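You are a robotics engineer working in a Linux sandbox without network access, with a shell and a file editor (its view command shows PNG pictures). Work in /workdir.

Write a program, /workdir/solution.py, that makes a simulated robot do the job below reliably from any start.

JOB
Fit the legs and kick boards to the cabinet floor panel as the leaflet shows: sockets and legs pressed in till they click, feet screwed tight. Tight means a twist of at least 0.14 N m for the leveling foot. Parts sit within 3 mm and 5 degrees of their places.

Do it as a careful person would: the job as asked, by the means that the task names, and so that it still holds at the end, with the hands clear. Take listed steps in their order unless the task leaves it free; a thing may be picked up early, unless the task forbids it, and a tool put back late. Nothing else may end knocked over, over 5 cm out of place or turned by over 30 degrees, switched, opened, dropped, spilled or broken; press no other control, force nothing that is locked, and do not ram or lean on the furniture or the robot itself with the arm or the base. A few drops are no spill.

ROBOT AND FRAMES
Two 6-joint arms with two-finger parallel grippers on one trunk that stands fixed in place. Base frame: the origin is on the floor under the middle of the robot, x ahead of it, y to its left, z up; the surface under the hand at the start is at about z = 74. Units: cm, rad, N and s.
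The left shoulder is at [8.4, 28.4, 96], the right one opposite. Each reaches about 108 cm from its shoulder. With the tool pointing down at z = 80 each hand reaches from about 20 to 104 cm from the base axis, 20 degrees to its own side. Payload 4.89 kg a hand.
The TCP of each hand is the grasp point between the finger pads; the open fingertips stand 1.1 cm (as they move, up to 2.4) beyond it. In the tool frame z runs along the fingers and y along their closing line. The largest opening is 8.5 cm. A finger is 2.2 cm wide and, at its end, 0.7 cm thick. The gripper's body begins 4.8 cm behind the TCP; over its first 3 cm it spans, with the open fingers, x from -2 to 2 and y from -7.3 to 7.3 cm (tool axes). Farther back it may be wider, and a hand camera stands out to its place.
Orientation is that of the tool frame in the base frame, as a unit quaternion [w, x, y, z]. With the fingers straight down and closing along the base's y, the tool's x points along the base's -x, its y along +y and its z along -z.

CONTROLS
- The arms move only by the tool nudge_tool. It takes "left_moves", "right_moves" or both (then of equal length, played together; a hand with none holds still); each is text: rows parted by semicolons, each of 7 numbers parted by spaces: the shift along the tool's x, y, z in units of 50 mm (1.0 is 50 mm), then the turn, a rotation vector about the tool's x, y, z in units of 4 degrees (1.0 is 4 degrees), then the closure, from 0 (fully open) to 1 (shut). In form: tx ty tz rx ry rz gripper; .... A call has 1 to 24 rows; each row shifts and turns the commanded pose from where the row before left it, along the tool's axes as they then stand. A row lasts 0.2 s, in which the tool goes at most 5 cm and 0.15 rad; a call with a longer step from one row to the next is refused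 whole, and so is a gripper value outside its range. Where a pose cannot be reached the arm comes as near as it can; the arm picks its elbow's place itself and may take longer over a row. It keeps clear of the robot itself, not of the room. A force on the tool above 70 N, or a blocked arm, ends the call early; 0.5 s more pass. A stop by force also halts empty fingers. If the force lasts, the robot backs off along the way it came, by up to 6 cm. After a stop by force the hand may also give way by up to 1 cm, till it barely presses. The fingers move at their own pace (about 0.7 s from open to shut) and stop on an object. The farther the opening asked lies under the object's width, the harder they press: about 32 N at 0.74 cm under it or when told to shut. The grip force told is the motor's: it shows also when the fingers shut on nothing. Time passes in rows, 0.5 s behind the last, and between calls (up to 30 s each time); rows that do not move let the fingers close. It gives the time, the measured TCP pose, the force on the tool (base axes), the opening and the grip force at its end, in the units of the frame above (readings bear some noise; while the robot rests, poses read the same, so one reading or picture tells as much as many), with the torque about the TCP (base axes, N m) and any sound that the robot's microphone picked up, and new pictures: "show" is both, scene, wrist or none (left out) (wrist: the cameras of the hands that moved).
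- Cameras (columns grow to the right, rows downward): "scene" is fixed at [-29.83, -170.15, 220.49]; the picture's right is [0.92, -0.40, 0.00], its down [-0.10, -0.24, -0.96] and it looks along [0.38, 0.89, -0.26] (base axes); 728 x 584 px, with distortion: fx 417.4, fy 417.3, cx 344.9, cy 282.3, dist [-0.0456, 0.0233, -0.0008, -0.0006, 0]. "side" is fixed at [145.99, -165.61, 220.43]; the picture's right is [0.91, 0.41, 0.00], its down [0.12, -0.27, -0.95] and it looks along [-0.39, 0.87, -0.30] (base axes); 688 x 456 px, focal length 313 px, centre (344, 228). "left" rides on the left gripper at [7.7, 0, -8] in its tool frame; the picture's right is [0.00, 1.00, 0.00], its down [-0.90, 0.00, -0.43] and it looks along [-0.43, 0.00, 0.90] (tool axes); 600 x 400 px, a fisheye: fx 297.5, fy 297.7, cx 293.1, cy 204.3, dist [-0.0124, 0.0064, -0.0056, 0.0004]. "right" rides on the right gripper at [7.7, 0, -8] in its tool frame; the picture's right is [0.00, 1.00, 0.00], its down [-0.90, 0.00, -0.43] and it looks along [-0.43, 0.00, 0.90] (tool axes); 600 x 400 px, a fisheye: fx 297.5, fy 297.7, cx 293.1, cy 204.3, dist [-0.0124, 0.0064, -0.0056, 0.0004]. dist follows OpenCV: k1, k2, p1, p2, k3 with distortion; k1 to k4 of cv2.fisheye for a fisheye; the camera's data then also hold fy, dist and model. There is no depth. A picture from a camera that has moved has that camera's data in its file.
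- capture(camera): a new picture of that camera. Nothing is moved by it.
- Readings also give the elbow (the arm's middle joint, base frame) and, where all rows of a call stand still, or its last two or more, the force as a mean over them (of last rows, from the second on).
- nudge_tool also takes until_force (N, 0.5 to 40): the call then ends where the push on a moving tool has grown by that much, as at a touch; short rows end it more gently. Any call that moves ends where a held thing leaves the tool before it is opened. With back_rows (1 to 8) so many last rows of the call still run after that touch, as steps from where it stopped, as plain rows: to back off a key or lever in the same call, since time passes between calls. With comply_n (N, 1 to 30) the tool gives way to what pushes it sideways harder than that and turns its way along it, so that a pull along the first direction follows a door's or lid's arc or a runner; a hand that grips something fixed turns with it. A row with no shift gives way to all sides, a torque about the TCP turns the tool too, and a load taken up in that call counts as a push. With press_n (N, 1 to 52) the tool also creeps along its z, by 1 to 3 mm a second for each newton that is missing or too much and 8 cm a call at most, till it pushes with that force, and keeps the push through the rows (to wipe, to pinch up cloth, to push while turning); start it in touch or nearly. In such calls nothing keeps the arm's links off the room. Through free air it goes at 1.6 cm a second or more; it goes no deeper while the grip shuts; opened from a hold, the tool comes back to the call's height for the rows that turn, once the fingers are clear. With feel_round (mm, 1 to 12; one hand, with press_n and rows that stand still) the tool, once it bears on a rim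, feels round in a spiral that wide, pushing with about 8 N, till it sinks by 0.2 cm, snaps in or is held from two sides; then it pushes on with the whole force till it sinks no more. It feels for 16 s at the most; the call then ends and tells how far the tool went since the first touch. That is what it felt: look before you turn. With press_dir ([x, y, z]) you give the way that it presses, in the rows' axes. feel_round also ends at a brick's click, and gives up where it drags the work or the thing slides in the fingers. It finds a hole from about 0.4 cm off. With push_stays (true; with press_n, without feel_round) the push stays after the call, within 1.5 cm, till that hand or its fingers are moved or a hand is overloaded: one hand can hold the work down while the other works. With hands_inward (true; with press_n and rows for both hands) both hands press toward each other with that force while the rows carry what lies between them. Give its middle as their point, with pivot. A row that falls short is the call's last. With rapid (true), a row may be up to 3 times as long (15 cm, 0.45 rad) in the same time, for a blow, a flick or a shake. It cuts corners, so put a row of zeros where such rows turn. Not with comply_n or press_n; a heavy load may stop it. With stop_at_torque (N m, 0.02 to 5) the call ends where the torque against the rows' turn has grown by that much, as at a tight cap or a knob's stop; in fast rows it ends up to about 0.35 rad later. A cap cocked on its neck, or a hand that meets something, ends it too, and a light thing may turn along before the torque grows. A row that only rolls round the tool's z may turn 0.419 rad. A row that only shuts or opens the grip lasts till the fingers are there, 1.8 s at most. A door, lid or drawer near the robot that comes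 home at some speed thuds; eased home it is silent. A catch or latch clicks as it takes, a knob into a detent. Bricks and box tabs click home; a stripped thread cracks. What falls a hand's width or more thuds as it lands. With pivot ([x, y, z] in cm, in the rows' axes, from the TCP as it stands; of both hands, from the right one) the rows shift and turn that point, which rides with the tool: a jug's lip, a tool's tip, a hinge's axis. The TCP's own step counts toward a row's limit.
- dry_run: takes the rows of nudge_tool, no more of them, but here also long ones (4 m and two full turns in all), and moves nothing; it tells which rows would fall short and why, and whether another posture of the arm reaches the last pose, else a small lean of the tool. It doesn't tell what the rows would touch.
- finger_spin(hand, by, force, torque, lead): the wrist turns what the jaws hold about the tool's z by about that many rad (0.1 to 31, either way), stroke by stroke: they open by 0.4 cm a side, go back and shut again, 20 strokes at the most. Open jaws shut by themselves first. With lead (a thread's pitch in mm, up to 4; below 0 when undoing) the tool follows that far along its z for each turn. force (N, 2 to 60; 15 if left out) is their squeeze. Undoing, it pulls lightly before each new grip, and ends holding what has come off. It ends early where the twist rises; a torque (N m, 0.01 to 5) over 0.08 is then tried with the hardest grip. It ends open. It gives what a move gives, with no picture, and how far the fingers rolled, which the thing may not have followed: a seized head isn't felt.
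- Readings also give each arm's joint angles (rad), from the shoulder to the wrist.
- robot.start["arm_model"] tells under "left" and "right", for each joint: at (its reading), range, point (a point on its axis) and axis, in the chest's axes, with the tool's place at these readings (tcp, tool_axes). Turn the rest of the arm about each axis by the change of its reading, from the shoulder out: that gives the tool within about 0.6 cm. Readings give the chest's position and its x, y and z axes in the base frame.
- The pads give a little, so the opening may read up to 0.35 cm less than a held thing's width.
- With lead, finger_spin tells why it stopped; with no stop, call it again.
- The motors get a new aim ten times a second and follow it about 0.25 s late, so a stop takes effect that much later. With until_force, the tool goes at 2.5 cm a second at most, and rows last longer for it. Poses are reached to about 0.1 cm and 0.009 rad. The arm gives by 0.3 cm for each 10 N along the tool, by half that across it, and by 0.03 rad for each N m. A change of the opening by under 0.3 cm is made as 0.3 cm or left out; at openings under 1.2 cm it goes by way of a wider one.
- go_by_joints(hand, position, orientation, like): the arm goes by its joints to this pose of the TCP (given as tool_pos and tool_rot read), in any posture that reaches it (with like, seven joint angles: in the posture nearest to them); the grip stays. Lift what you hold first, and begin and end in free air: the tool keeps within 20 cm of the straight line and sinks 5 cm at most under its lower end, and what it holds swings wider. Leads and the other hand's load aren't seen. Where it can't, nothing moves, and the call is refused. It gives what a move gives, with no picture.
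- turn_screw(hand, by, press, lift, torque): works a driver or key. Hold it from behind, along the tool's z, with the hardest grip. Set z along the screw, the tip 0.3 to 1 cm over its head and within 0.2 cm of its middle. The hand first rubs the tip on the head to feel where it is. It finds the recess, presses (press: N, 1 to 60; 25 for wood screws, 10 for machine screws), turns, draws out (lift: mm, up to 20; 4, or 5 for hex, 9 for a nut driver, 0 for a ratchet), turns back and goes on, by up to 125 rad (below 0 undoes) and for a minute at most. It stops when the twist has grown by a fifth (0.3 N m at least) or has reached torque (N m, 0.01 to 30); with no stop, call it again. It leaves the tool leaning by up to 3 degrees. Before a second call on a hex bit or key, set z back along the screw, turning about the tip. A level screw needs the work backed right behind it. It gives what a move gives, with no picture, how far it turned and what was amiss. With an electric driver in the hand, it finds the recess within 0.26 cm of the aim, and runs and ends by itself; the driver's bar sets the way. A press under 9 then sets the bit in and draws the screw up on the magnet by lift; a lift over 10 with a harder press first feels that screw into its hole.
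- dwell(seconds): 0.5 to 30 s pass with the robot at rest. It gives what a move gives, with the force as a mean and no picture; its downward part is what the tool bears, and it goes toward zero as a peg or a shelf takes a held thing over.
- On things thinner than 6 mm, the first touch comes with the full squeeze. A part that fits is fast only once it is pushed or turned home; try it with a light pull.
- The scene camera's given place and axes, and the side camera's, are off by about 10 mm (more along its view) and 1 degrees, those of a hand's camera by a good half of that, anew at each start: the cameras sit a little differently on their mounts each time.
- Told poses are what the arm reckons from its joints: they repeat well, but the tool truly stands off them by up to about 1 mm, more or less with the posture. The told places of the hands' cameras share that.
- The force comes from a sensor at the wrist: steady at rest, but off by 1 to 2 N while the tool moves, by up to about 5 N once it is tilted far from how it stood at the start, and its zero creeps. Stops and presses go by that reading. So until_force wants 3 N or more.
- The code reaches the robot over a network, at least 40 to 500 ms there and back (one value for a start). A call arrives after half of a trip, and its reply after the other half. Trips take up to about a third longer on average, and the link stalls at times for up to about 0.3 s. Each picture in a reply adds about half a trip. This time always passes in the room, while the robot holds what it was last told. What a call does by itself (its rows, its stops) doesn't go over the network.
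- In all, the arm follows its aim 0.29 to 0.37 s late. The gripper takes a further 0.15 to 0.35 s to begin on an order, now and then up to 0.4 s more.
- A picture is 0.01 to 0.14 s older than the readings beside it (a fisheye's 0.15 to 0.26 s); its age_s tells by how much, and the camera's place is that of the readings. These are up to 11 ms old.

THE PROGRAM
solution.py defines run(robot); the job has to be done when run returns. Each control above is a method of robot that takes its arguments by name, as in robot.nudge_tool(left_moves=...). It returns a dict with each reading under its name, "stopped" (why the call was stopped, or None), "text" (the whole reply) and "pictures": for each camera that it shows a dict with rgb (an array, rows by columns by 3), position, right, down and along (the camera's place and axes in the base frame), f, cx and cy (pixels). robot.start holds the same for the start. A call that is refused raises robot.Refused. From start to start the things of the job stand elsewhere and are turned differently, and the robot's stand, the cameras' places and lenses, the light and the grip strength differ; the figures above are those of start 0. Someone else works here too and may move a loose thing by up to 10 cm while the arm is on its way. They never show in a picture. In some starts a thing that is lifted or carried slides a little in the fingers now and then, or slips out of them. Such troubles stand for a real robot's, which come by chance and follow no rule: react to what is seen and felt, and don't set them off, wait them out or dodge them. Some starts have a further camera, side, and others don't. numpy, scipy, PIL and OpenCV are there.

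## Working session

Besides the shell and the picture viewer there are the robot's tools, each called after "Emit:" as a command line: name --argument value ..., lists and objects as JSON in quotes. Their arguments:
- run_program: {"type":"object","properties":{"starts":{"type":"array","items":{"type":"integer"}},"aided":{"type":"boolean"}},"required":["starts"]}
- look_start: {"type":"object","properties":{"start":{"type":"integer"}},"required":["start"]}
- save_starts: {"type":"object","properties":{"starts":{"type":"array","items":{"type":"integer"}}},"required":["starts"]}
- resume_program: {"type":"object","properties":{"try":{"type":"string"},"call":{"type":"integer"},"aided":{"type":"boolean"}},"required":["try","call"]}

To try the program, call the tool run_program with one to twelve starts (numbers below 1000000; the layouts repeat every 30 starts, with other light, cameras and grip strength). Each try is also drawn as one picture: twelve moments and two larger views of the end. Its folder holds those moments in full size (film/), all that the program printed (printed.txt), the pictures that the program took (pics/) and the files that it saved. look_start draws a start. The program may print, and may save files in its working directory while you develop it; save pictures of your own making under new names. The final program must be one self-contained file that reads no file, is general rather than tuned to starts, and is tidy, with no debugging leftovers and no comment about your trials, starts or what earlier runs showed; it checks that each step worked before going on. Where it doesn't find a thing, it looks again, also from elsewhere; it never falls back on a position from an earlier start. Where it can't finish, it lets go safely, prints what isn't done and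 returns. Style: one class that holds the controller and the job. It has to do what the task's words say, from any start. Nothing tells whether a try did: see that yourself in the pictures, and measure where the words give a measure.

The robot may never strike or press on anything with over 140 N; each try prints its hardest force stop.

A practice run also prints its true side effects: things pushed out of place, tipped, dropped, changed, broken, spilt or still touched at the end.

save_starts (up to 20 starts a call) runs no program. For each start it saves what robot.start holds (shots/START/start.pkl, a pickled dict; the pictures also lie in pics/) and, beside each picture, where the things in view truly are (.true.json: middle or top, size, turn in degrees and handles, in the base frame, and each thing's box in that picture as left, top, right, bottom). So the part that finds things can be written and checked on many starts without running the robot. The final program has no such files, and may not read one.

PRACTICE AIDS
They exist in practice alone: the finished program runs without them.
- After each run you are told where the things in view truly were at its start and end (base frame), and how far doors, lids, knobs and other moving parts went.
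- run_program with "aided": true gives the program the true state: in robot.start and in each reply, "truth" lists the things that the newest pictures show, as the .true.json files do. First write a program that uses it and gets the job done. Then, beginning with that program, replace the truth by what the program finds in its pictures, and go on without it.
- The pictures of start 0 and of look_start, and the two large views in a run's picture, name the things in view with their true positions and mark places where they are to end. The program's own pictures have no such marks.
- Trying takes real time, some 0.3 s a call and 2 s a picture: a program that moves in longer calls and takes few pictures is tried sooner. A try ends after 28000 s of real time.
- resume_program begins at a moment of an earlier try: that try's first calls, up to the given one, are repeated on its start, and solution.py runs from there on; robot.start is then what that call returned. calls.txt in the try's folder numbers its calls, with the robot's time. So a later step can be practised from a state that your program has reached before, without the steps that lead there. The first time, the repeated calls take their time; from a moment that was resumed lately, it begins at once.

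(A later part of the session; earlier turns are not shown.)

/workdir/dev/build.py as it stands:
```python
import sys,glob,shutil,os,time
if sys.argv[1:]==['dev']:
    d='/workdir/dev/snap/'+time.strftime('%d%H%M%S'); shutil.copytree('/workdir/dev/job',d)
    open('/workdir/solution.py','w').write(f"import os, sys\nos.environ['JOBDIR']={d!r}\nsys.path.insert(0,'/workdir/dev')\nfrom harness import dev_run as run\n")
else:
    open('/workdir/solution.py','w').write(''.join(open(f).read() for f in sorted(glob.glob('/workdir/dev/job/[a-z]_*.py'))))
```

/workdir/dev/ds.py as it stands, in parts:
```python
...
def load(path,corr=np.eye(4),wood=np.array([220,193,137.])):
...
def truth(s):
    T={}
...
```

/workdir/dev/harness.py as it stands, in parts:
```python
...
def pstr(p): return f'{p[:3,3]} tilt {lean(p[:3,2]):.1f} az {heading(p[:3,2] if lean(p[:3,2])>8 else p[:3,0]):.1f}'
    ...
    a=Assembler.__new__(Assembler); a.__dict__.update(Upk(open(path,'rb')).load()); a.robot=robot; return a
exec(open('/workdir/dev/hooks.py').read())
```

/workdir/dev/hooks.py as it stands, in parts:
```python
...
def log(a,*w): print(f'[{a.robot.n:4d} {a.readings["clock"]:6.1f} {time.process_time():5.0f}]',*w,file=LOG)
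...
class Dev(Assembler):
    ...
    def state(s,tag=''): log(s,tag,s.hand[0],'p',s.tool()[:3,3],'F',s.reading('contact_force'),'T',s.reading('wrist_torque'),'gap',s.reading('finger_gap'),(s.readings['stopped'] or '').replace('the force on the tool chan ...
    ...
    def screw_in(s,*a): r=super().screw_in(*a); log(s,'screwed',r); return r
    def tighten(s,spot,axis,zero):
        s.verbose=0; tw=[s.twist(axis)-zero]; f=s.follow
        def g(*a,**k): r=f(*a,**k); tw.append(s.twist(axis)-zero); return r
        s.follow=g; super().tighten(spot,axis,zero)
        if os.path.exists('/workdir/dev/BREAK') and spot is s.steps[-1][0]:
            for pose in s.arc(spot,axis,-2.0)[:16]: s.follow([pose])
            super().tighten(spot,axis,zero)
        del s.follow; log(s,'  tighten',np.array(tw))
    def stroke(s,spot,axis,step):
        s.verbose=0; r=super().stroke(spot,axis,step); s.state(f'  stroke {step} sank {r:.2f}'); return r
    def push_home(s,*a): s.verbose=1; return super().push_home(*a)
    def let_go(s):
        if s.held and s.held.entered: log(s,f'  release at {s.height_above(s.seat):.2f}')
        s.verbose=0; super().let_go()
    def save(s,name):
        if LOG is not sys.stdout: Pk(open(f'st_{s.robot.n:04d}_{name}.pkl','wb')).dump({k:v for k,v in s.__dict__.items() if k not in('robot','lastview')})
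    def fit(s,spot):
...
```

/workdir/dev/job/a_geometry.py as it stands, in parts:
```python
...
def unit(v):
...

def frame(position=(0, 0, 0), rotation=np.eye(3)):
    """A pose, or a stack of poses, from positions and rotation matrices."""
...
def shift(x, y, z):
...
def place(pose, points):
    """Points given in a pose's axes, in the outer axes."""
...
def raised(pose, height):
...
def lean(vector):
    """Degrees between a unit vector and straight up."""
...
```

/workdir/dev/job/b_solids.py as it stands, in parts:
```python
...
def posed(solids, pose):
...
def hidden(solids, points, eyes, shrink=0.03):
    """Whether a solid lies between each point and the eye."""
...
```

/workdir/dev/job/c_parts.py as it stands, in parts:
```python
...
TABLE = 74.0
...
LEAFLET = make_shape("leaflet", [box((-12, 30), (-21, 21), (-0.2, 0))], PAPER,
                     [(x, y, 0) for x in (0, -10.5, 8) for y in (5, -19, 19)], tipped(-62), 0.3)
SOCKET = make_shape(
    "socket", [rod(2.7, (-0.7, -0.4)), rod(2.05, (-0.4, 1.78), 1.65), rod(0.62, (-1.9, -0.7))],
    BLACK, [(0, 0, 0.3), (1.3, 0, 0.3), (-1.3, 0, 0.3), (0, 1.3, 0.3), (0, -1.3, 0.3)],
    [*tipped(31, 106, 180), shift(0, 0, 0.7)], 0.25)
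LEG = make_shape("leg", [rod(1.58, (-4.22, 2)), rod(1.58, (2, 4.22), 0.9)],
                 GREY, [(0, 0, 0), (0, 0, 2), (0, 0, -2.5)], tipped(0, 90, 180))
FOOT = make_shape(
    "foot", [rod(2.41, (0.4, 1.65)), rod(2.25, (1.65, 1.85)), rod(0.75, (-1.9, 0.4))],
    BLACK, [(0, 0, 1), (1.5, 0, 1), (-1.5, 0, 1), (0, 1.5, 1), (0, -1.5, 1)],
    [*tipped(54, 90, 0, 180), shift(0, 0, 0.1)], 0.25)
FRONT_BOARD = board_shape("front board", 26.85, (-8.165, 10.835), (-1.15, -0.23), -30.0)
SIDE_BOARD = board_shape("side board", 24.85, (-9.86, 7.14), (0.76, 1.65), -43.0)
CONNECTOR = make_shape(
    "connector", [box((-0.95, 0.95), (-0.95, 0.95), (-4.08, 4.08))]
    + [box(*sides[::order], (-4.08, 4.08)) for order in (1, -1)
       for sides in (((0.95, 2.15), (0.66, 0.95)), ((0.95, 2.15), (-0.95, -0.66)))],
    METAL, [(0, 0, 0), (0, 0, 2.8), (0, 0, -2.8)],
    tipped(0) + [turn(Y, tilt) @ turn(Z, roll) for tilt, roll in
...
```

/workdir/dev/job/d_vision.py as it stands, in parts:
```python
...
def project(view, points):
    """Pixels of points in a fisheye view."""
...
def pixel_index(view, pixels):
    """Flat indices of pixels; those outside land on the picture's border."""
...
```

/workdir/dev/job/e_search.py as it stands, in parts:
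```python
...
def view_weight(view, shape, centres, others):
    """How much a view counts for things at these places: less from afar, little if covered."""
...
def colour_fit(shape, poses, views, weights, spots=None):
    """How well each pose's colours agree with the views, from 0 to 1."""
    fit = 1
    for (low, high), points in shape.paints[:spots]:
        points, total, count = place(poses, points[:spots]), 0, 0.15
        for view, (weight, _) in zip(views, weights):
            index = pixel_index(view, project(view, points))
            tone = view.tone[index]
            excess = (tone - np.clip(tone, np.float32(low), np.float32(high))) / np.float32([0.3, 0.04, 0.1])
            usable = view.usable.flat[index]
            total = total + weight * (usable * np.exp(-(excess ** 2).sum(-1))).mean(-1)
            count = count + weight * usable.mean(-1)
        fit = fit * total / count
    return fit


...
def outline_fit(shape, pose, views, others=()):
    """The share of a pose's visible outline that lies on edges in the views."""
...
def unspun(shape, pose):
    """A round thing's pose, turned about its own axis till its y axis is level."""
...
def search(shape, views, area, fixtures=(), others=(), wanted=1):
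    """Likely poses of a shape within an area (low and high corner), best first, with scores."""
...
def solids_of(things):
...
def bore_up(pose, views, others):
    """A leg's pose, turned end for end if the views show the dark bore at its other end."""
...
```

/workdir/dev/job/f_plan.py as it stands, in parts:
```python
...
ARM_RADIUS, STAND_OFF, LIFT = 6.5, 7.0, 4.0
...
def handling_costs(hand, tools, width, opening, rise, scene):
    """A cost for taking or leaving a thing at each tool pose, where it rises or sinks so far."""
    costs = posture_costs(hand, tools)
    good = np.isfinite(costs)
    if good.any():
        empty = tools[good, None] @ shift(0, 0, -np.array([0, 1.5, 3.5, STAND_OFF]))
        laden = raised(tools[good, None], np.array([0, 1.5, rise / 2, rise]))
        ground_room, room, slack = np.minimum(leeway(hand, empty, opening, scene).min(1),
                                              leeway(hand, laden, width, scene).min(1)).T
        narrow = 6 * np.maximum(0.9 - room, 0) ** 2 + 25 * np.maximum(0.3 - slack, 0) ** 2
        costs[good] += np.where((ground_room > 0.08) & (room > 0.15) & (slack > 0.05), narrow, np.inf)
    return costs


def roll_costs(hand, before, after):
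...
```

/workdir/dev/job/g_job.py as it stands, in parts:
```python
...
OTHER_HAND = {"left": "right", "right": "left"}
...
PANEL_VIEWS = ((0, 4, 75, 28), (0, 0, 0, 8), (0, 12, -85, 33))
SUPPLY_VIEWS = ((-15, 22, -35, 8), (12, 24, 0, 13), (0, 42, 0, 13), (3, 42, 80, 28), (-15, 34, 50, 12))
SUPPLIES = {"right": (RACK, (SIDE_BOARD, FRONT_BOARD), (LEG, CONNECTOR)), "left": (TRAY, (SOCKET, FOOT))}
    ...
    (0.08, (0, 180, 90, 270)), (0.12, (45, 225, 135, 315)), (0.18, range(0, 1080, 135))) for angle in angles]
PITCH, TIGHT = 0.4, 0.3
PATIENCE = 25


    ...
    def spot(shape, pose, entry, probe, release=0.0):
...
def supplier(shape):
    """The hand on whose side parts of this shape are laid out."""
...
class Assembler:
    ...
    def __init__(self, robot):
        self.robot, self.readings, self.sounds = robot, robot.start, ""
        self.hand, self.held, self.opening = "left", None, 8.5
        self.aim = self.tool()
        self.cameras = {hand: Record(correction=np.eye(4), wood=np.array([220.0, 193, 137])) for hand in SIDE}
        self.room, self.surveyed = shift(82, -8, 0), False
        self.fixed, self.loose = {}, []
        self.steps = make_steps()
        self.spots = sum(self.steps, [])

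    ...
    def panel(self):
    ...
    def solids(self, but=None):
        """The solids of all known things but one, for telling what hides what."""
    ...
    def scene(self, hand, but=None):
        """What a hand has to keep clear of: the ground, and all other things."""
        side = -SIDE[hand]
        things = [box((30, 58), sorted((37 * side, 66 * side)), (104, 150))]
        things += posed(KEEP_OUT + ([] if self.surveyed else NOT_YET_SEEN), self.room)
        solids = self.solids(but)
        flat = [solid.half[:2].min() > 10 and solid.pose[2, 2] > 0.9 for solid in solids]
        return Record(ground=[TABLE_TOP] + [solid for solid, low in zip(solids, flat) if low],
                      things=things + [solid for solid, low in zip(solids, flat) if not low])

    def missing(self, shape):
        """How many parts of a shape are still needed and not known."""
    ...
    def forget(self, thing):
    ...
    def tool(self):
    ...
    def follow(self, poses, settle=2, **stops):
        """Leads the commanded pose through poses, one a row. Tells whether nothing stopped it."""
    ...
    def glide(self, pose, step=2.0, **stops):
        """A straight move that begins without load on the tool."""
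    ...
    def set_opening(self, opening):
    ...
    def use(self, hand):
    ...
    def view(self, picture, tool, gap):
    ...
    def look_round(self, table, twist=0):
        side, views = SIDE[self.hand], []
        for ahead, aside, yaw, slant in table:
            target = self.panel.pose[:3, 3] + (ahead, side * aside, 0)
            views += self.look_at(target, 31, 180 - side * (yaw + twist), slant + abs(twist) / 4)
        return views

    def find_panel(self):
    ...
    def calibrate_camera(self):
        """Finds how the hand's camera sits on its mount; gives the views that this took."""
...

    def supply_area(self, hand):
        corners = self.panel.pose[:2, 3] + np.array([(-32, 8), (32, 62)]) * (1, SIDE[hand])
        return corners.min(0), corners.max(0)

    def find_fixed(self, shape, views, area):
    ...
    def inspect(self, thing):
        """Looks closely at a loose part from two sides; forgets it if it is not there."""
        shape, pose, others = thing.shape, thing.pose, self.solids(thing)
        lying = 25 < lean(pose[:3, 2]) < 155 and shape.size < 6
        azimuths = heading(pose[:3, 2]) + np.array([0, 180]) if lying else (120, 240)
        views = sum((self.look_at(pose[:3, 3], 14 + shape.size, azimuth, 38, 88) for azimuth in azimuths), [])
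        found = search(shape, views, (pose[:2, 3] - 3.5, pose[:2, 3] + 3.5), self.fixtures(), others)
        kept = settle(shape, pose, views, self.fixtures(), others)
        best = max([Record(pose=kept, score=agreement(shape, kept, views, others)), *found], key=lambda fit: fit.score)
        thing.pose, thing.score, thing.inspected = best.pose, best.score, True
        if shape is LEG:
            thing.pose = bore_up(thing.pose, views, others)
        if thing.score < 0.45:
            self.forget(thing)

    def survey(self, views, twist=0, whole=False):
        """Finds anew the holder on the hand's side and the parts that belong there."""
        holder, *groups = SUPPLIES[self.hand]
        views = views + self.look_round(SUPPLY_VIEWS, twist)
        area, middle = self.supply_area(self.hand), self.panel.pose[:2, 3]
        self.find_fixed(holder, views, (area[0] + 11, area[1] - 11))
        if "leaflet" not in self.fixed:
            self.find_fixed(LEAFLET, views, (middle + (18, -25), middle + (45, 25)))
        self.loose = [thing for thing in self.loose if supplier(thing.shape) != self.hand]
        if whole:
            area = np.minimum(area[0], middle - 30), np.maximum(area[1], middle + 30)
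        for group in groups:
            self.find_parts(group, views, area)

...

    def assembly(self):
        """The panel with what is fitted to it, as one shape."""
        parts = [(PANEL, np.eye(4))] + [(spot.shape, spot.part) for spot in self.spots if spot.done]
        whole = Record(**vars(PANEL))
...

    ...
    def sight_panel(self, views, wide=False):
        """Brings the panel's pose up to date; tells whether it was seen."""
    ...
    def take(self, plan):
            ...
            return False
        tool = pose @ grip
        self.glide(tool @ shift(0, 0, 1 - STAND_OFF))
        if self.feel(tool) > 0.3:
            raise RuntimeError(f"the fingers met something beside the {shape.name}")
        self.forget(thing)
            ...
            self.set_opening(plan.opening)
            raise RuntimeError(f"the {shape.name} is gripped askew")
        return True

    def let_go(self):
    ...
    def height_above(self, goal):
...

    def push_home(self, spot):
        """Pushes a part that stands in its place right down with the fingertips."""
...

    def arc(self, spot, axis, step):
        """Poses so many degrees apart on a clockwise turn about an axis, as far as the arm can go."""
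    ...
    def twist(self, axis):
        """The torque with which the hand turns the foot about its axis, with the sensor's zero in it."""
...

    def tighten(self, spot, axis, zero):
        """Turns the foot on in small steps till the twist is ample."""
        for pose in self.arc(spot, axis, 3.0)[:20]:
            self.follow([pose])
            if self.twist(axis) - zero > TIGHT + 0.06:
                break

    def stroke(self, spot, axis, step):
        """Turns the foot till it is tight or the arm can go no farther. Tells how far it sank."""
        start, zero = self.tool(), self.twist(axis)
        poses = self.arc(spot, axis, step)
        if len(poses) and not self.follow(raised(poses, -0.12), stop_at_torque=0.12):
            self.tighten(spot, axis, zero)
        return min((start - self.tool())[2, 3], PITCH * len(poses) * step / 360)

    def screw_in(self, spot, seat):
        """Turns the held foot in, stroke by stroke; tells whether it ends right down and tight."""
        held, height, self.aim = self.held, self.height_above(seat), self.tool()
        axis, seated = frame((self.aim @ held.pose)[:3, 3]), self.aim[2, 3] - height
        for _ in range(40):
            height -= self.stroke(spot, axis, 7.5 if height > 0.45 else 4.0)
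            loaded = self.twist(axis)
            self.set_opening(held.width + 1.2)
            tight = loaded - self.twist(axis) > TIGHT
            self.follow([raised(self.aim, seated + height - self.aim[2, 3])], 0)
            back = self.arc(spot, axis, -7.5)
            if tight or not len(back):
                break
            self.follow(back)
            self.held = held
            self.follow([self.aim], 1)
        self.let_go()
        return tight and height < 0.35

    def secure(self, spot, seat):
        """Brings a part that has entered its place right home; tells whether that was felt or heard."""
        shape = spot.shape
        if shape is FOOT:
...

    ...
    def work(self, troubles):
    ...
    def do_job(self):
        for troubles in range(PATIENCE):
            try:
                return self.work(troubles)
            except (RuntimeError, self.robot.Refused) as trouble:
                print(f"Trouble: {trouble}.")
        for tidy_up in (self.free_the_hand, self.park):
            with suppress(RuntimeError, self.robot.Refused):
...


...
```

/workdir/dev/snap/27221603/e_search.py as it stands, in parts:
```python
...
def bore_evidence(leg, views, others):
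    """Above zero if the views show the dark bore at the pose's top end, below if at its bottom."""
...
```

View /workdir/runs/015_start41/ov/0045_inspect.jpg

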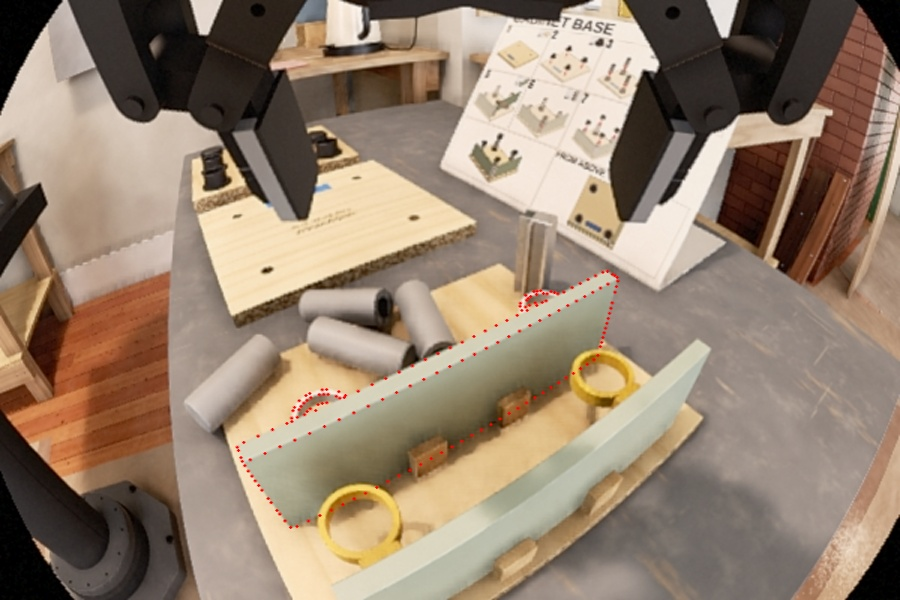

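```bash
cd /workdir && cat dev/t12.py dev/all.sh && python3 - <<'E'
def rep(a,b,cnt=1):
    global s
    assert s.count(a)==cnt,(a,s.count(a)); s=s.replace(a,b)
p='dev/job/c_parts.py'; s=open(p).read()
a=s.index('WOOD = '); b=s.index('CELLS = ')
s=s[:a]+'''WOOD = [((-0.9, -0.04, -0.35), (0.4, 0.22, 0.08))]
BLUE = [((-1.3, -1.2, 0.5), (0.0, -0.35, 1.3))]
GREEN = [((-1.9, -0.35, -0.55), (0.3, -0.09, 0.3)), ((-1.9, -0.1, -0.55), (-0.7, 0.0, -0.05))]
BLACK = [((-5.0, -0.3, -0.2), (-1.75, 0.3, 0.6))]
GREY = [((-1.5, -0.16, 0.05), (0.1, 0.06, 0.42))]
METAL = [((-1.9, -0.15, -0.25), (0.5, 0.2, 0.45))]
PAPER = [((-0.4, -0.14, 0.1), (0.5, 0.02, 0.42))]

'''+s[b:]
open(p,'w').write(s)
p='dev/job/e_search.py'; s=open(p).read()
rep('''    for (low, high), points in shape.paints[:spots]:''','''    for ranges, points in shape.paints[:spots]:''')
rep('''            excess = (tone - np.clip(tone, np.float32(low), np.float32(high))) / np.float32([0.3, 0.04, 0.1])
            usable = view.usable.flat[index]
            total = total + weight * (usable * np.exp(-(excess ** 2).sum(-1))).mean(-1)
''','''            excess = np.min([(((tone - np.clip(tone, *limits)) / np.float32([0.3, 0.04, 0.1])) ** 2).sum(-1)
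                             for limits in np.float32(ranges)], 0)
            usable = view.usable.flat[index]
            total = total + weight * (usable * np.exp(-excess)).mean(-1)
''')
open(p,'w').write(s)

p='dev/job/f_plan.py'; s=open(p).read()
rep('''        costs[good] += np.where((ground_room > 0.08) & (room > 0.15) & (slack > 0.05), narrow, np.inf)
''','''        costs[good] += np.where((ground_room > 0.08) & (room > 0.15) & (slack > 0.05), narrow, np.inf)
    for snag in scene.snags:
        costs += 4 * (np.linalg.norm((tools - snag) * (4, 4, 4, 1), axis=(1, 2)) < 3)
''')
open(p,'w').write(s)

p='dev/job/g_job.py'; s=open(p).read()
rep("        self.fixed, self.loose = {}, []\n","        self.fixed, self.loose, self.snags = {}, [], []\n")
rep('''        """What a hand has to keep clear of: the ground, and all other things."""''','''        """What a hand has to keep clear of: the ground, all other things, and grips that failed."""''')
rep('''things=things + [solid for solid, low in zip(solids, flat) if not low])''','''things=things + [solid for solid, low in zip(solids, flat) if not low], snags=self.snags)''')
rep('''        tool = pose @ grip
        self.glide(tool @ shift(0, 0, 1 - STAND_OFF))
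''','''        tool = pose @ grip
        self.snags.append(tool)
        self.glide(tool @ shift(0, 0, 1 - STAND_OFF))
''')
rep('''            raise RuntimeError(f"the {shape.name} is gripped askew")
''','''            raise RuntimeError(f"the {shape.name} is gripped askew")
        self.snags.pop()
''')
rep('''        if thing.score < 0.45:
            self.forget(thing)
''','''        if thing.score < 0.45 and outline_fit(shape, thing.pose, views, others) < 0.65:
            self.forget(thing)
''')
a=s.index('    def survey'); b=s.index('    def assembly')
s=s[:a]+'''    def survey(self, views, twist, wide=False):
        """Finds anew the holder on the hand's side and the parts that belong there."""
        holder, *groups = SUPPLIES[self.hand]
        views = views + self.look_round(SUPPLY_VIEWS, twist)
        area, middle = self.supply_area(self.hand), self.panel.pose[:2, 3]
        self.find_fixed(holder, views, (area[0] + 11 - 8 * wide, area[1] - 11 + 8 * wide))
        if "leaflet" not in self.fixed:
            self.find_fixed(LEAFLET, views, (middle + (18, -25), middle + (45, 25)))
        self.loose = [thing for thing in self.loose if supplier(thing.shape) != self.hand]
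        for group in groups:
            self.find_parts(group, views, self.supply_area(self.hand, wide))

    def confirm_parts(self):
        for thing in list(self.loose):
            if thing.score < 0.5 and not thing.inspected:
                self.use("left" if thing.pose[1, 3] > self.panel.pose[1, 3] else "right")
                self.inspect(thing)

    def find_missing(self, twist):
        """Looks from more directions, at last also across the table, while parts are missing."""
        self.confirm_parts()
        for more, across in ((50, False), (-50, False), (0, True)):
            for side, (_, *groups) in SUPPLIES.items():
                if any(self.missing(shape) for shape in sum(groups, ())):
                    self.use(OTHER_HAND[side] if across else side)
                    views = self.look_round(PANEL_VIEWS + SUPPLY_VIEWS, twist + more)
                    for group in groups:
                        self.find_parts(group, views, self.supply_area(self.hand, wide=True))
                    self.confirm_parts()

    def find_things(self, twist):
        self.find_panel()
        for hand in ("right", "left"):
            self.use(hand)
            self.survey(self.calibrate_camera(), twist)
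        self.surveyed = True
        self.find_missing(twist)

    def look_again(self, shape, twist):
        """Surveys the panel and a shape's side of the table, where things are not as they were."""
        self.use(supplier(shape))
        views = self.look_round(PANEL_VIEWS, twist)
        self.sight_panel(views, wide=True)
        self.survey(views, twist, wide=True)
        self.find_missing(twist)

'''+s[b:]
rep('''    def supply_area(self, hand):
        corners = self.panel.pose[:2, 3] + np.array([(-32, 8), (32, 62)]) * (1, SIDE[hand])
''','''    def supply_area(self, hand, wide=False):
        """The low and high corner of the hand's side of the table; if wide, with the panel's place."""
        corners = self.room[:2, 3] + np.array([(-32, -22 if wide else 8), (32, 62 + 6 * wide)]) * (1, SIDE[hand])
''')
rep('''            target = self.panel.pose[:3, 3] + (ahead, side * aside, 0)
''','''            middle = self.panel.pose if table_row in PANEL_VIEWS else self.room
            target = (*middle[:2, 3] + (ahead, side * aside), TABLE + 1)
''')
rep('''        for ahead, aside, yaw, slant in table:
''','''        for table_row in table:
            ahead, aside, yaw, slant = table_row
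''')
s=s.replace('table_row','entry')
rep("area, middle = self.supply_area(self.hand), self.panel.pose[:2, 3]","area, middle = self.supply_area(self.hand), self.room[:2, 3]")
a=s.index('    def tighten'); b=s.index('    def secure')
s=s[:a]+'''    def tighten(self, spot, axis, zero):
        """Turns the foot on in small steps; tells whether it came up hard against the leg."""
        for pose in self.arc(spot, axis, 2.0)[:16]:
            self.follow([pose])
            if self.twist(axis) - zero > HARD_STOP:
                return True
        return False

    def stroke(self, spot, axis, near_the_end):
        """Turns the foot till it stops or the arm can go no farther. Tells how far it sank."""
        step, torque = (4.0, 0.12) if near_the_end else (7.5, 0.3)
        start, zero, poses = self.tool(), self.twist(axis), self.arc(spot, axis, step)
        most = PITCH * len(poses) * step / 360
        while len(poses) and not self.follow(raised(poses, -0.12), stop_at_torque=torque):
            poses = [] if self.tighten(spot, axis, zero) else self.arc(spot, axis, step)
        return min((start - self.tool())[2, 3], most)

    def screw_in(self, spot, seat):
        """Turns the held foot in, stroke by stroke; tells whether it ends right down and tight."""
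        held, height, self.aim = self.held, self.height_above(seat), self.tool()
        axis, seated = frame((self.aim @ held.pose)[:3, 3]), self.aim[2, 3] - height
        for _ in range(40):
            height -= self.stroke(spot, axis, height < 0.6)
            loaded = self.twist(axis)
            self.set_opening(held.width + 1.2)
            tight = loaded - self.twist(axis) > TIGHT
            self.follow([raised(self.aim, seated + height - self.aim[2, 3])], 0)
            back = self.arc(spot, axis, -7.5)
            if tight or not len(back):
                break
            self.follow(back)
            self.held = held
            self.follow([self.aim], 1)
        self.let_go()
        return tight and height < 0.35

'''+s[b:]
rep("PITCH, TIGHT = 0.4, 0.3\n","# The foot's thread in cm a turn; the twists in N m that count as tight, and as the end of the thread.\nPITCH, TIGHT, HARD_STOP = 0.4, 0.23, 0.45\n")
open(p,'w').write(s)

p='dev/hooks.py'; s=open(p).read()
a=s.index('    def tighten'); b=s.index('    def push_home')
s=s[:a]+'''    def tighten(s,spot,axis,zero):
        s.verbose=0; tw=[s.twist(axis)-zero]; f=s.follow
        def g(*a,**k): r=f(*a,**k); tw.append(s.twist(axis)-zero); return r
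        s.follow=g
        try: r=super().tighten(spot,axis,zero)
        finally: del s.follow
        log(s,'  tighten',r,np.array(tw)); return r
    def stroke(s,spot,axis,near):
        s.verbose=0; r=super().stroke(spot,axis,near); s.state(f'  stroke {near} sank {r:.2f}'); return r
    def find_parts(s,*a):
        n=len(s.loose); super().find_parts(*a)
        if s.surveyed:
            for t in s.loose[n:]: log(s,'   found',t.shape.name,pstr(t.pose),round(t.score,2))
    def find_missing(s,*a):
        super().find_missing(*a); log(s,'missing',{k.name:s.missing(k) for k in (SOCKET,LEG,FOOT,FRONT_BOARD,SIDE_BOARD,CONNECTOR) if s.missing(k)})
'''+s[b:]
open(p,'w').write(s)
E
sed -n '/def look_round/,/return views/p' dev/job/g_job.py
```

```text
exec(open('/workdir/dev/ds.py').read())
NAMES={'panel':'panel','front board':'front','side board':'side','connector':'connector','leg':'cabinet leg','socket':'socket','foot':'foot'}
CNT={'front board':1,'side board':1,'leg':4,'connector':1,'socket':4,'foot':4}
def centre(f): return place(f.pose,np.array([{'front board':[0,2.62,0],'side board':[0,2.62,0],'connector':[.6,.6,0]}.get(f.shape.name,[0,0,0.])]))[0]
def report(s,kept,found):
    TT=truth(s); out=[]
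    for f in kept:
        if f.shape.name not in NAMES: out.append(f'{f.shape.name}:{f.score:.2f}'); continue
        t=min([t for t in TT if NAMES[f.shape.name] in t['name']],key=lambda t:np.linalg.norm(centre(f)-t['centre'])); d=np.linalg.norm(centre(f)-t['centre']); a=lean(f.pose[:3,2])
        a=min(abs(a-t['tilt']),abs(180-a-t['tilt'])) if f.shape in (LEG,CONNECTOR) and t['tilt']>20 or f.shape is CONNECTOR else abs(a-t['tilt'])
        out.append(f"{f.shape.name[:2]}:{f.score:.2f}"+(f"[{d:.2f},{a:.0f}{'!!' if d>.5 or a>8 else ''}]" if d>.22 or a>3 else ''))
    fal={}
    for f in found:
        if f.shape.name in NAMES and min(np.linalg.norm(centre(f)-t['centre']) for t in TT if NAMES[f.shape.name] in t['name'])>1.5: fal[f.shape.name[:2]]=max(fal.get(f.shape.name[:2],0),round(float(f.score),2))
    print(s,len(kept),' '.join(out),'FALSE',fal,flush=True)
def run(s):
    V=survey(s); R,Lv=V[:8],V[8:]; tm=[time.time()]; tick=lambda:tm.append(time.time())
    pan=search(PANEL,R[:4],((60,-35),(100,20)))[0]; c=pan.pose[:2,3]; tick()
    tray=search(TRAY,Lv,(c+(-20,20),c+(20,48)))[0]; rack=search(RACK,R,(c+(-20,-48),c+(20,-20)))[0]; leaf=search(LEAFLET,V,(c+(18,-25),c+(45,25)))[0]; tick()
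    fix=[pan,tray,rack]; kept=fix+[leaf]; A=(c+(-30,-62),c+(32,-8)); B=(c+(-30,8),c+(25,50)); allf=[]
    for shapes,W,ar,n in (((SIDE_BOARD,FRONT_BOARD),R,A,1),((LEG,CONNECTOR),R,A,4),((SOCKET,FOOT),Lv,B,4)):
        found=[]
        for sh in shapes: found+=search(sh,W,ar,fix,solids_of([k for k in kept[3:]+distinct(found,CNT,.52) if k.shape is LEAFLET or (ar[0]<k.pose[:2,3]).all() and (ar[1]>k.pose[:2,3]).all()])+[posed(k.shape.solids[:1],k.pose)[0] for k in fix],1 if sh is CONNECTOR else n); tick()
        kept+=distinct(found,{'front board':1,'side board':1,'leg':4,'connector':1,'socket':4,'foot':4},.2); allf+=found
    ev=[]
    for k in kept:
        if k.shape is LEG:
            e=bore_evidence(k,R,solids_of([o for o in kept if o is not k])); ev.append(abs(e))
            if e<0: k.pose=unspun(LEG,k.pose@DOWN)
    report(s,kept,allf); print('   bore',np.array(ev),flush=True); pickle.dump([(k.shape.name,k.pose) for k in kept],open(f'dev/cal/found{s}.pkl','wb'))
    if len(sys.argv)==2: print(np.diff(tm)); save([draw(V[i],[(k.shape,k.pose) for k in kept],1.3,others=solids_of(kept)) for i in (4,5,6,11)],2)
    return kept
if __name__=='__main__':
    for s in map(int,sys.argv[1:]): run(s)
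export OMP_NUM_THREADS=1 OPENBLAS_NUM_THREADS=1; (python3 $1 1 2 3 5 6 7 9 > /tmp/a.txt 2>&1 & python3 $1 10 11 12 13 15 17 18 > /tmp/b.txt 2>&1; wait); cat /tmp/a.txt /tmp/b.txt
    def look_round(self, table, twist=0):
        side, views = SIDE[self.hand], []
        for entry in table:
            ahead, aside, yaw, slant = entry
            middle = self.panel.pose if entry in PANEL_VIEWS else self.room
            target = (*middle[:2, 3] + (ahead, side * aside), TABLE + 1)
            views += self.look_at(target, 31, 180 - side * (yaw + twist), slant + abs(twist) / 4)
        return views
```

```bash
cd /workdir && python3 - <<'E'
def rep(a,b,cnt=1):
    global s
    assert s.count(a)==cnt,(a,s.count(a)); s=s.replace(a,b)
p='dev/job/g_job.py'; s=open(p).read()
rep('''        for troubles in range(PATIENCE):
            try:
                return self.work(troubles)
            except (RuntimeError, self.robot.Refused) as trouble:
                print(f"Trouble: {trouble}.")
''','''        for troubles in range(MOST_TROUBLES):
            try:
                return self.work(troubles)
            except (RuntimeError, self.robot.Refused) as trouble:
                print(f"Trouble: {trouble}.")
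            if any(spot.tries >= MOST_TRIES and not spot.done for spot in self.spots):
                break
''')
rep("PATIENCE = 25\n","MOST_TROUBLES, MOST_TRIES = 25, 7\n")
open(p,'w').write(s)
p='dev/t12.py'; s=open(p).read()
rep('''            e=bore_evidence(k,R,solids_of([o for o in kept if o is not k])); ev.append(abs(e))
            if e<0: k.pose=unspun(LEG,k.pose@DOWN)
''','''            k.pose=bore_up(k.pose,R,solids_of([o for o in kept if o is not k]))
''')
rep("; print('   bore',np.array(ev),flush=True)","")
open(p,'w').write(s)
E
time bash dev/all.sh dev/t12.py
```

```text
1 18 pa:0.85 tray:0.82 rack:0.48 leaflet:0.79 fr:0.74 si:0.67 le:0.74 le:0.72 le:0.67 co:0.63 le:0.56 fo:0.77 so:0.75 fo:0.74 fo:0.74 so:0.73 so:0.70 so:0.67 FALSE {'si': 0.46, 'fr': 0.4, 'co': 0.45, 'fo': 0.6}
2 19 pa:0.80 tray:0.82 rack:0.45 leaflet:0.79 fr:0.70 si:0.63 le:0.67 le:0.66 le:0.66 le:0.61 co:0.57 fo:0.74 so:0.73 so:0.73 so:0.72 fo:0.71 fo:0.69 fo:0.68[0.21,9!!] so:0.57 FALSE {'si': 0.42, 'le': 0.51, 'co': 0.31, 'fo': 0.64}
3 19 pa:0.87 tray:0.80 rack:0.43 leaflet:0.77 fr:0.69 si:0.65 le:0.74 le:0.74 le:0.72 le:0.69 co:0.66 fo:0.82 fo:0.80 fo:0.78 so:0.75 so:0.74 fo:0.73 so:0.70 so:0.62 FALSE {'si': 0.42, 'fr': 0.55, 'co': 0.45, 'fo': 0.56}
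5 19 pa:0.83 tray:0.85 rack:0.35 leaflet:0.81 fr:0.72 si:0.66 le:0.73 le:0.70 le:0.67 le:0.63 co:0.62 fo:0.76 so:0.73 fo:0.73 so:0.72 so:0.71 fo:0.70 so:0.70 fo:0.66 FALSE {'si': 0.44, 'fr': 0.41, 'co': 0.45}
6 19 pa:0.85 tray:0.80 rack:0.41 leaflet:0.81 fr:0.71 si:0.66 le:0.77 le:0.75 le:0.68 le:0.67 co:0.60 fo:0.80 fo:0.79 fo:0.78 fo:0.76 so:0.76 so:0.72 so:0.70 so:0.64 FALSE {'si': 0.46, 'fr': 0.39, 'co': 0.43, 'fo': 0.61}
7 19 pa:0.81 tray:0.82 rack:0.36 leaflet:0.75 fr:0.66 si:0.61 le:0.71 le:0.70 le:0.68 le:0.67 co:0.54 fo:0.74 fo:0.70 fo:0.70 fo:0.70 so:0.69 so:0.66 so:0.66 so:0.65 FALSE {'si': 0.43, 'fr': 0.39, 'co': 0.38}
9 19 pa:0.87 tray:0.84 rack:0.57 leaflet:0.84 si:0.78 fr:0.73 le:0.74 le:0.72 co:0.71 le:0.56 le:0.44[7.03,90!!] fo:0.75 so:0.71 so:0.70 so:0.70 fo:0.68 fo:0.68 fo:0.64 so:0.63 FALSE {'si': 0.47, 'fr': 0.41, 'le': 0.44, 'co': 0.41, 'fo': 0.63}
10 19 pa:0.84 tray:0.87 rack:0.38 leaflet:0.80 fr:0.73 si:0.66 le:0.73 le:0.70 co:0.70 le:0.68 le:0.65 fo:0.78 so:0.76 so:0.75 so:0.75 fo:0.71 fo:0.71 so:0.71 fo:0.70 FALSE {'si': 0.46, 'fr': 0.48, 'co': 0.46}
11 19 pa:0.87 tray:0.82 rack:0.32 leaflet:0.78 fr:0.76 si:0.64 le:0.75 le:0.74 le:0.72 le:0.69 co:0.63 so:0.73 fo:0.72 fo:0.72 fo:0.72 so:0.69 fo:0.67 so:0.67 so:0.66 FALSE {'si': 0.45, 'fr': 0.42, 'co': 0.44, 'fo': 0.58}
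12 19 pa:0.84 tray:0.83 rack:0.34 leaflet:0.76 fr:0.70 si:0.63 le:0.76 le:0.76 co:0.73 le:0.71 le:0.69 fo:0.80 fo:0.75 so:0.75 fo:0.73 so:0.73 fo:0.72 so:0.72 so:0.72 FALSE {'si': 0.44, 'fr': 0.45, 'co': 0.47}
13 18 pa:0.88 tray:0.86 rack:0.46 leaflet:0.81 fr:0.70 si:0.67 le:0.74 le:0.72 le:0.71 co:0.66 le:0.61 fo:0.75 so:0.74 fo:0.74 so:0.72 so:0.72 fo:0.72 fo:0.72 FALSE {'si': 0.36, 'fr': 0.34, 'co': 0.45, 'so': 0.44, 'fo': 0.59}
15 19 pa:0.82 tray:0.87 rack:0.38 leaflet:0.81 fr:0.72 si:0.66 le:0.80 le:0.80 le:0.75 le:0.74 co:0.62 fo:0.78 so:0.76 fo:0.75 so:0.75 fo:0.74 so:0.74 fo:0.72[0.20,5] so:0.72 FALSE {'si': 0.37, 'fr': 0.56, 'co': 0.39}
17 19 pa:0.85 tray:0.81 rack:0.45 leaflet:0.78 fr:0.72 si:0.69 le:0.75[0.23,0] le:0.75[0.24,0] le:0.75[0.23,0] le:0.70 co:0.63 fo:0.80 fo:0.79 fo:0.78 fo:0.76 so:0.75 so:0.75 so:0.73 so:0.65 FALSE {'si': 0.4, 'fr': 0.35, 'co': 0.5, 'fo': 0.64}
18 19 pa:0.88 tray:0.86 rack:0.39 leaflet:0.77 fr:0.75 si:0.67 le:0.79 le:0.79 le:0.75 le:0.74 co:0.58[0.67,1!!] fo:0.76 fo:0.74 so:0.73 so:0.73 fo:0.71 so:0.70 so:0.60 fo:0.54 FALSE {'si': 0.45, 'fr': 0.47, 'co': 0.43, 'fo': 0.57}
real	6m12.266s
user	12m3.490s
sys	0m2.917s
```

```bash
cd /workdir && cat >> dev/job/e_search.py <<'E'


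def silhouette_fit(shape, pose, views, others=()):
    """For a black part: how well its silhouette and the black patch in the views overlap, from 0 to 1."""
    both, either, across = 0, 1e-6, np.linspace(-3.6, 3.6, 37)
    for view in views:
        eye = view.camera[:3, 3]
        ray = unit(pose[:3, 3] - eye)
        aside = unit(np.cross(ray, view.camera[:3, 0]))
        grid = (pose[:3, 3] + across[:, None, None] * aside + across[:, None] * np.cross(ray, aside)).reshape(-1, 3)
        index = pixel_index(view, project(view, grid))
        inside = hidden(posed(shape.solids, pose), grid + 0.3 * (grid - eye), eye, 0)
        black = view.tone[index, 0] < -1.5
        valid = view.usable.flat[index] & ~hidden(others, grid, eye, 0)
        weight = view_weight(view, shape, pose[None, :3, 3], others)[0][0]
        both += weight * (inside & black & valid).sum()
        either += weight * ((inside | black) & valid).sum()
    return both / either
E
cat > dev/t20.py <<'E'
exec(open('/workdir/dev/ds.py').read())
for s in map(int,sys.argv[1:]):
    V=survey(s); Lv=V[8:]; K=[Record(shape=SHAPES[n] if 'SHAPES' in globals() else {k.name:k for k in (PANEL,TRAY,RACK,LEAFLET,SOCKET,LEG,FOOT,FRONT_BOARD,SIDE_BOARD,CONNECTOR)}[n],pose=p) for n,p in pickle.load(open(f'dev/cal/found{s}.pkl','rb'))]
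    fix=K[:3]; oth=[posed(k.shape.solids[:1],k.pose)[0] for k in fix]
    print(s,'upright',np.array([silhouette_fit(k.shape,k.pose,Lv,oth) for k in K if k.shape in (SOCKET,FOOT) and lean(k.pose[:3,2])<12]).round(2))
    for t in truth(s):
        if ('socket' in t['name'] or 'foot' in t['name']) and (t['tilt']>8 or t['centre'][2]<76.2):
            c=np.array(t['centre'][:2]); out=[]
            for sh in (SOCKET,FOOT):
                f=search(sh,Lv,(c-3.5,c+3.5),fix,oth)
                out.append(sh.name+' '+' '.join(f'{k.score:.2f}/{silhouette_fit(sh,k.pose,Lv,oth):.2f}({lean(k.pose[:3,2]):.0f})' for k in f[:3]))
            print('   ',t['name'],t['tilt'],'|',' | '.join(out),flush=True)
E
time bash dev/all.sh dev/t20.py
```

```text
1 upright [0.85 0.91 0.93 0.88 0.91 0.86]
    leg socket 32 | socket 0.68/0.73(31) 0.67/0.73(31) 0.67/0.73(31) | foot 0.44/0.71(10) 0.41/0.71(4) 0.39/0.66(3)
    leveling foot 93 | socket 0.37/0.45(106) 0.35/0.47(112) 0.27/0.68(9) | foot 0.49/0.54(90) 0.49/0.53(90) 0.43/0.47(85)
2 upright [0.8  0.87 0.88 0.92 0.9  0.94 0.86]
    leg socket 31 | socket 0.57/0.81(31) 0.57/0.81(31) 0.57/0.81(31) | foot 0.37/0.73(29) 0.32/0.74(10) 0.28/0.75(8)
3 upright [0.87 0.83 0.95 0.91 0.87 0.92 0.86]
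    leg socket 35 | socket 0.63/0.68(35) 0.62/0.68(35) 0.62/0.68(35) | foot 0.43/0.66(5) 0.42/0.64(13) 0.40/0.65(12)
5 upright [0.92 0.86 0.93 0.81 0.85 0.91 0.86 0.75]
    leveling foot 0 | socket 0.49/0.74(170) 0.49/0.74(180) 0.44/0.73(180) | foot 0.66/0.74(0) 0.65/0.74(0) 0.63/0.74(0)
6 upright [0.88 0.95 0.93 0.89 0.8  0.87 0.83]
    leg socket 33 | socket 0.64/0.76(34) 0.64/0.76(34) 0.64/0.76(34) | foot 0.41/0.72(12) 0.33/0.72(10) 0.31/0.74(54)
7 upright [0.87 0.91 0.91 0.9  0.88 0.83 0.84 0.83]
9 upright [0.96 0.85 0.92 0.81 0.85 0.9  0.92 0.9 ]
10 upright [0.85 0.9  0.76 0.86 0.94 0.93 0.79 0.95]
11 upright [0.89 0.91 0.95 0.86 0.86 0.9  0.87 0.82]
12 upright [0.9  0.93 0.87 0.94 0.81 0.93 0.86 0.89]
13 upright [0.9  0.9  0.94 0.9  0.8  0.92 0.92]
    leg socket 30 | socket 0.46/0.46(31) 0.44/0.47(31) 0.39/0.39(106) | foot 0.37/0.52(53) 0.37/0.48(14) 0.33/0.66(20)
15 upright [0.86 0.82 0.94 0.9  0.92 0.84 0.94 0.88]
17 upright [0.91 0.83 0.93 0.89 0.89 0.88 0.91]
    leg socket 34 | socket 0.64/0.78(35) 0.64/0.78(35) 0.64/0.79(35) | foot 0.43/0.71(11) 0.42/0.70(7) 0.40/0.71(14)
18 upright [0.81 0.95 0.93 0.86 0.9  0.91]
    leveling foot 54 | socket 0.35/0.75(47) 0.33/0.44(101) 0.32/0.58(93) | foot 0.54/0.59(54) 0.54/0.59(54) 0.54/0.59(54)
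    leg socket 13 | socket 0.61/0.64(13) 0.53/0.63(22) 0.51/0.64(20) | foot 0.41/0.62(0) 0.40/0.61(54) 0.39/0.62(0)
real	0m23.446s
user	0m41.327s
sys	0m1.485s
```

```bash
cd /workdir && python3 - <<'E'
p='dev/job/e_search.py'; s=open(p).read()
s=s[:s.index('\n\ndef silhouette_fit')]
open(p,'w').write(s)
E
tail -n 3 dev/job/e_search.py; python3 dev/build.py dev
```

```text
            sharpness = facing * 25 / np.linalg.norm(eye - points[0])
            evidence += end * sharpness ** 2 * np.clip((shade - 0.3) / 0.3, -1, 1)
    return pose if evidence >= 0 else unspun(LEG, pose @ DOWN)
```

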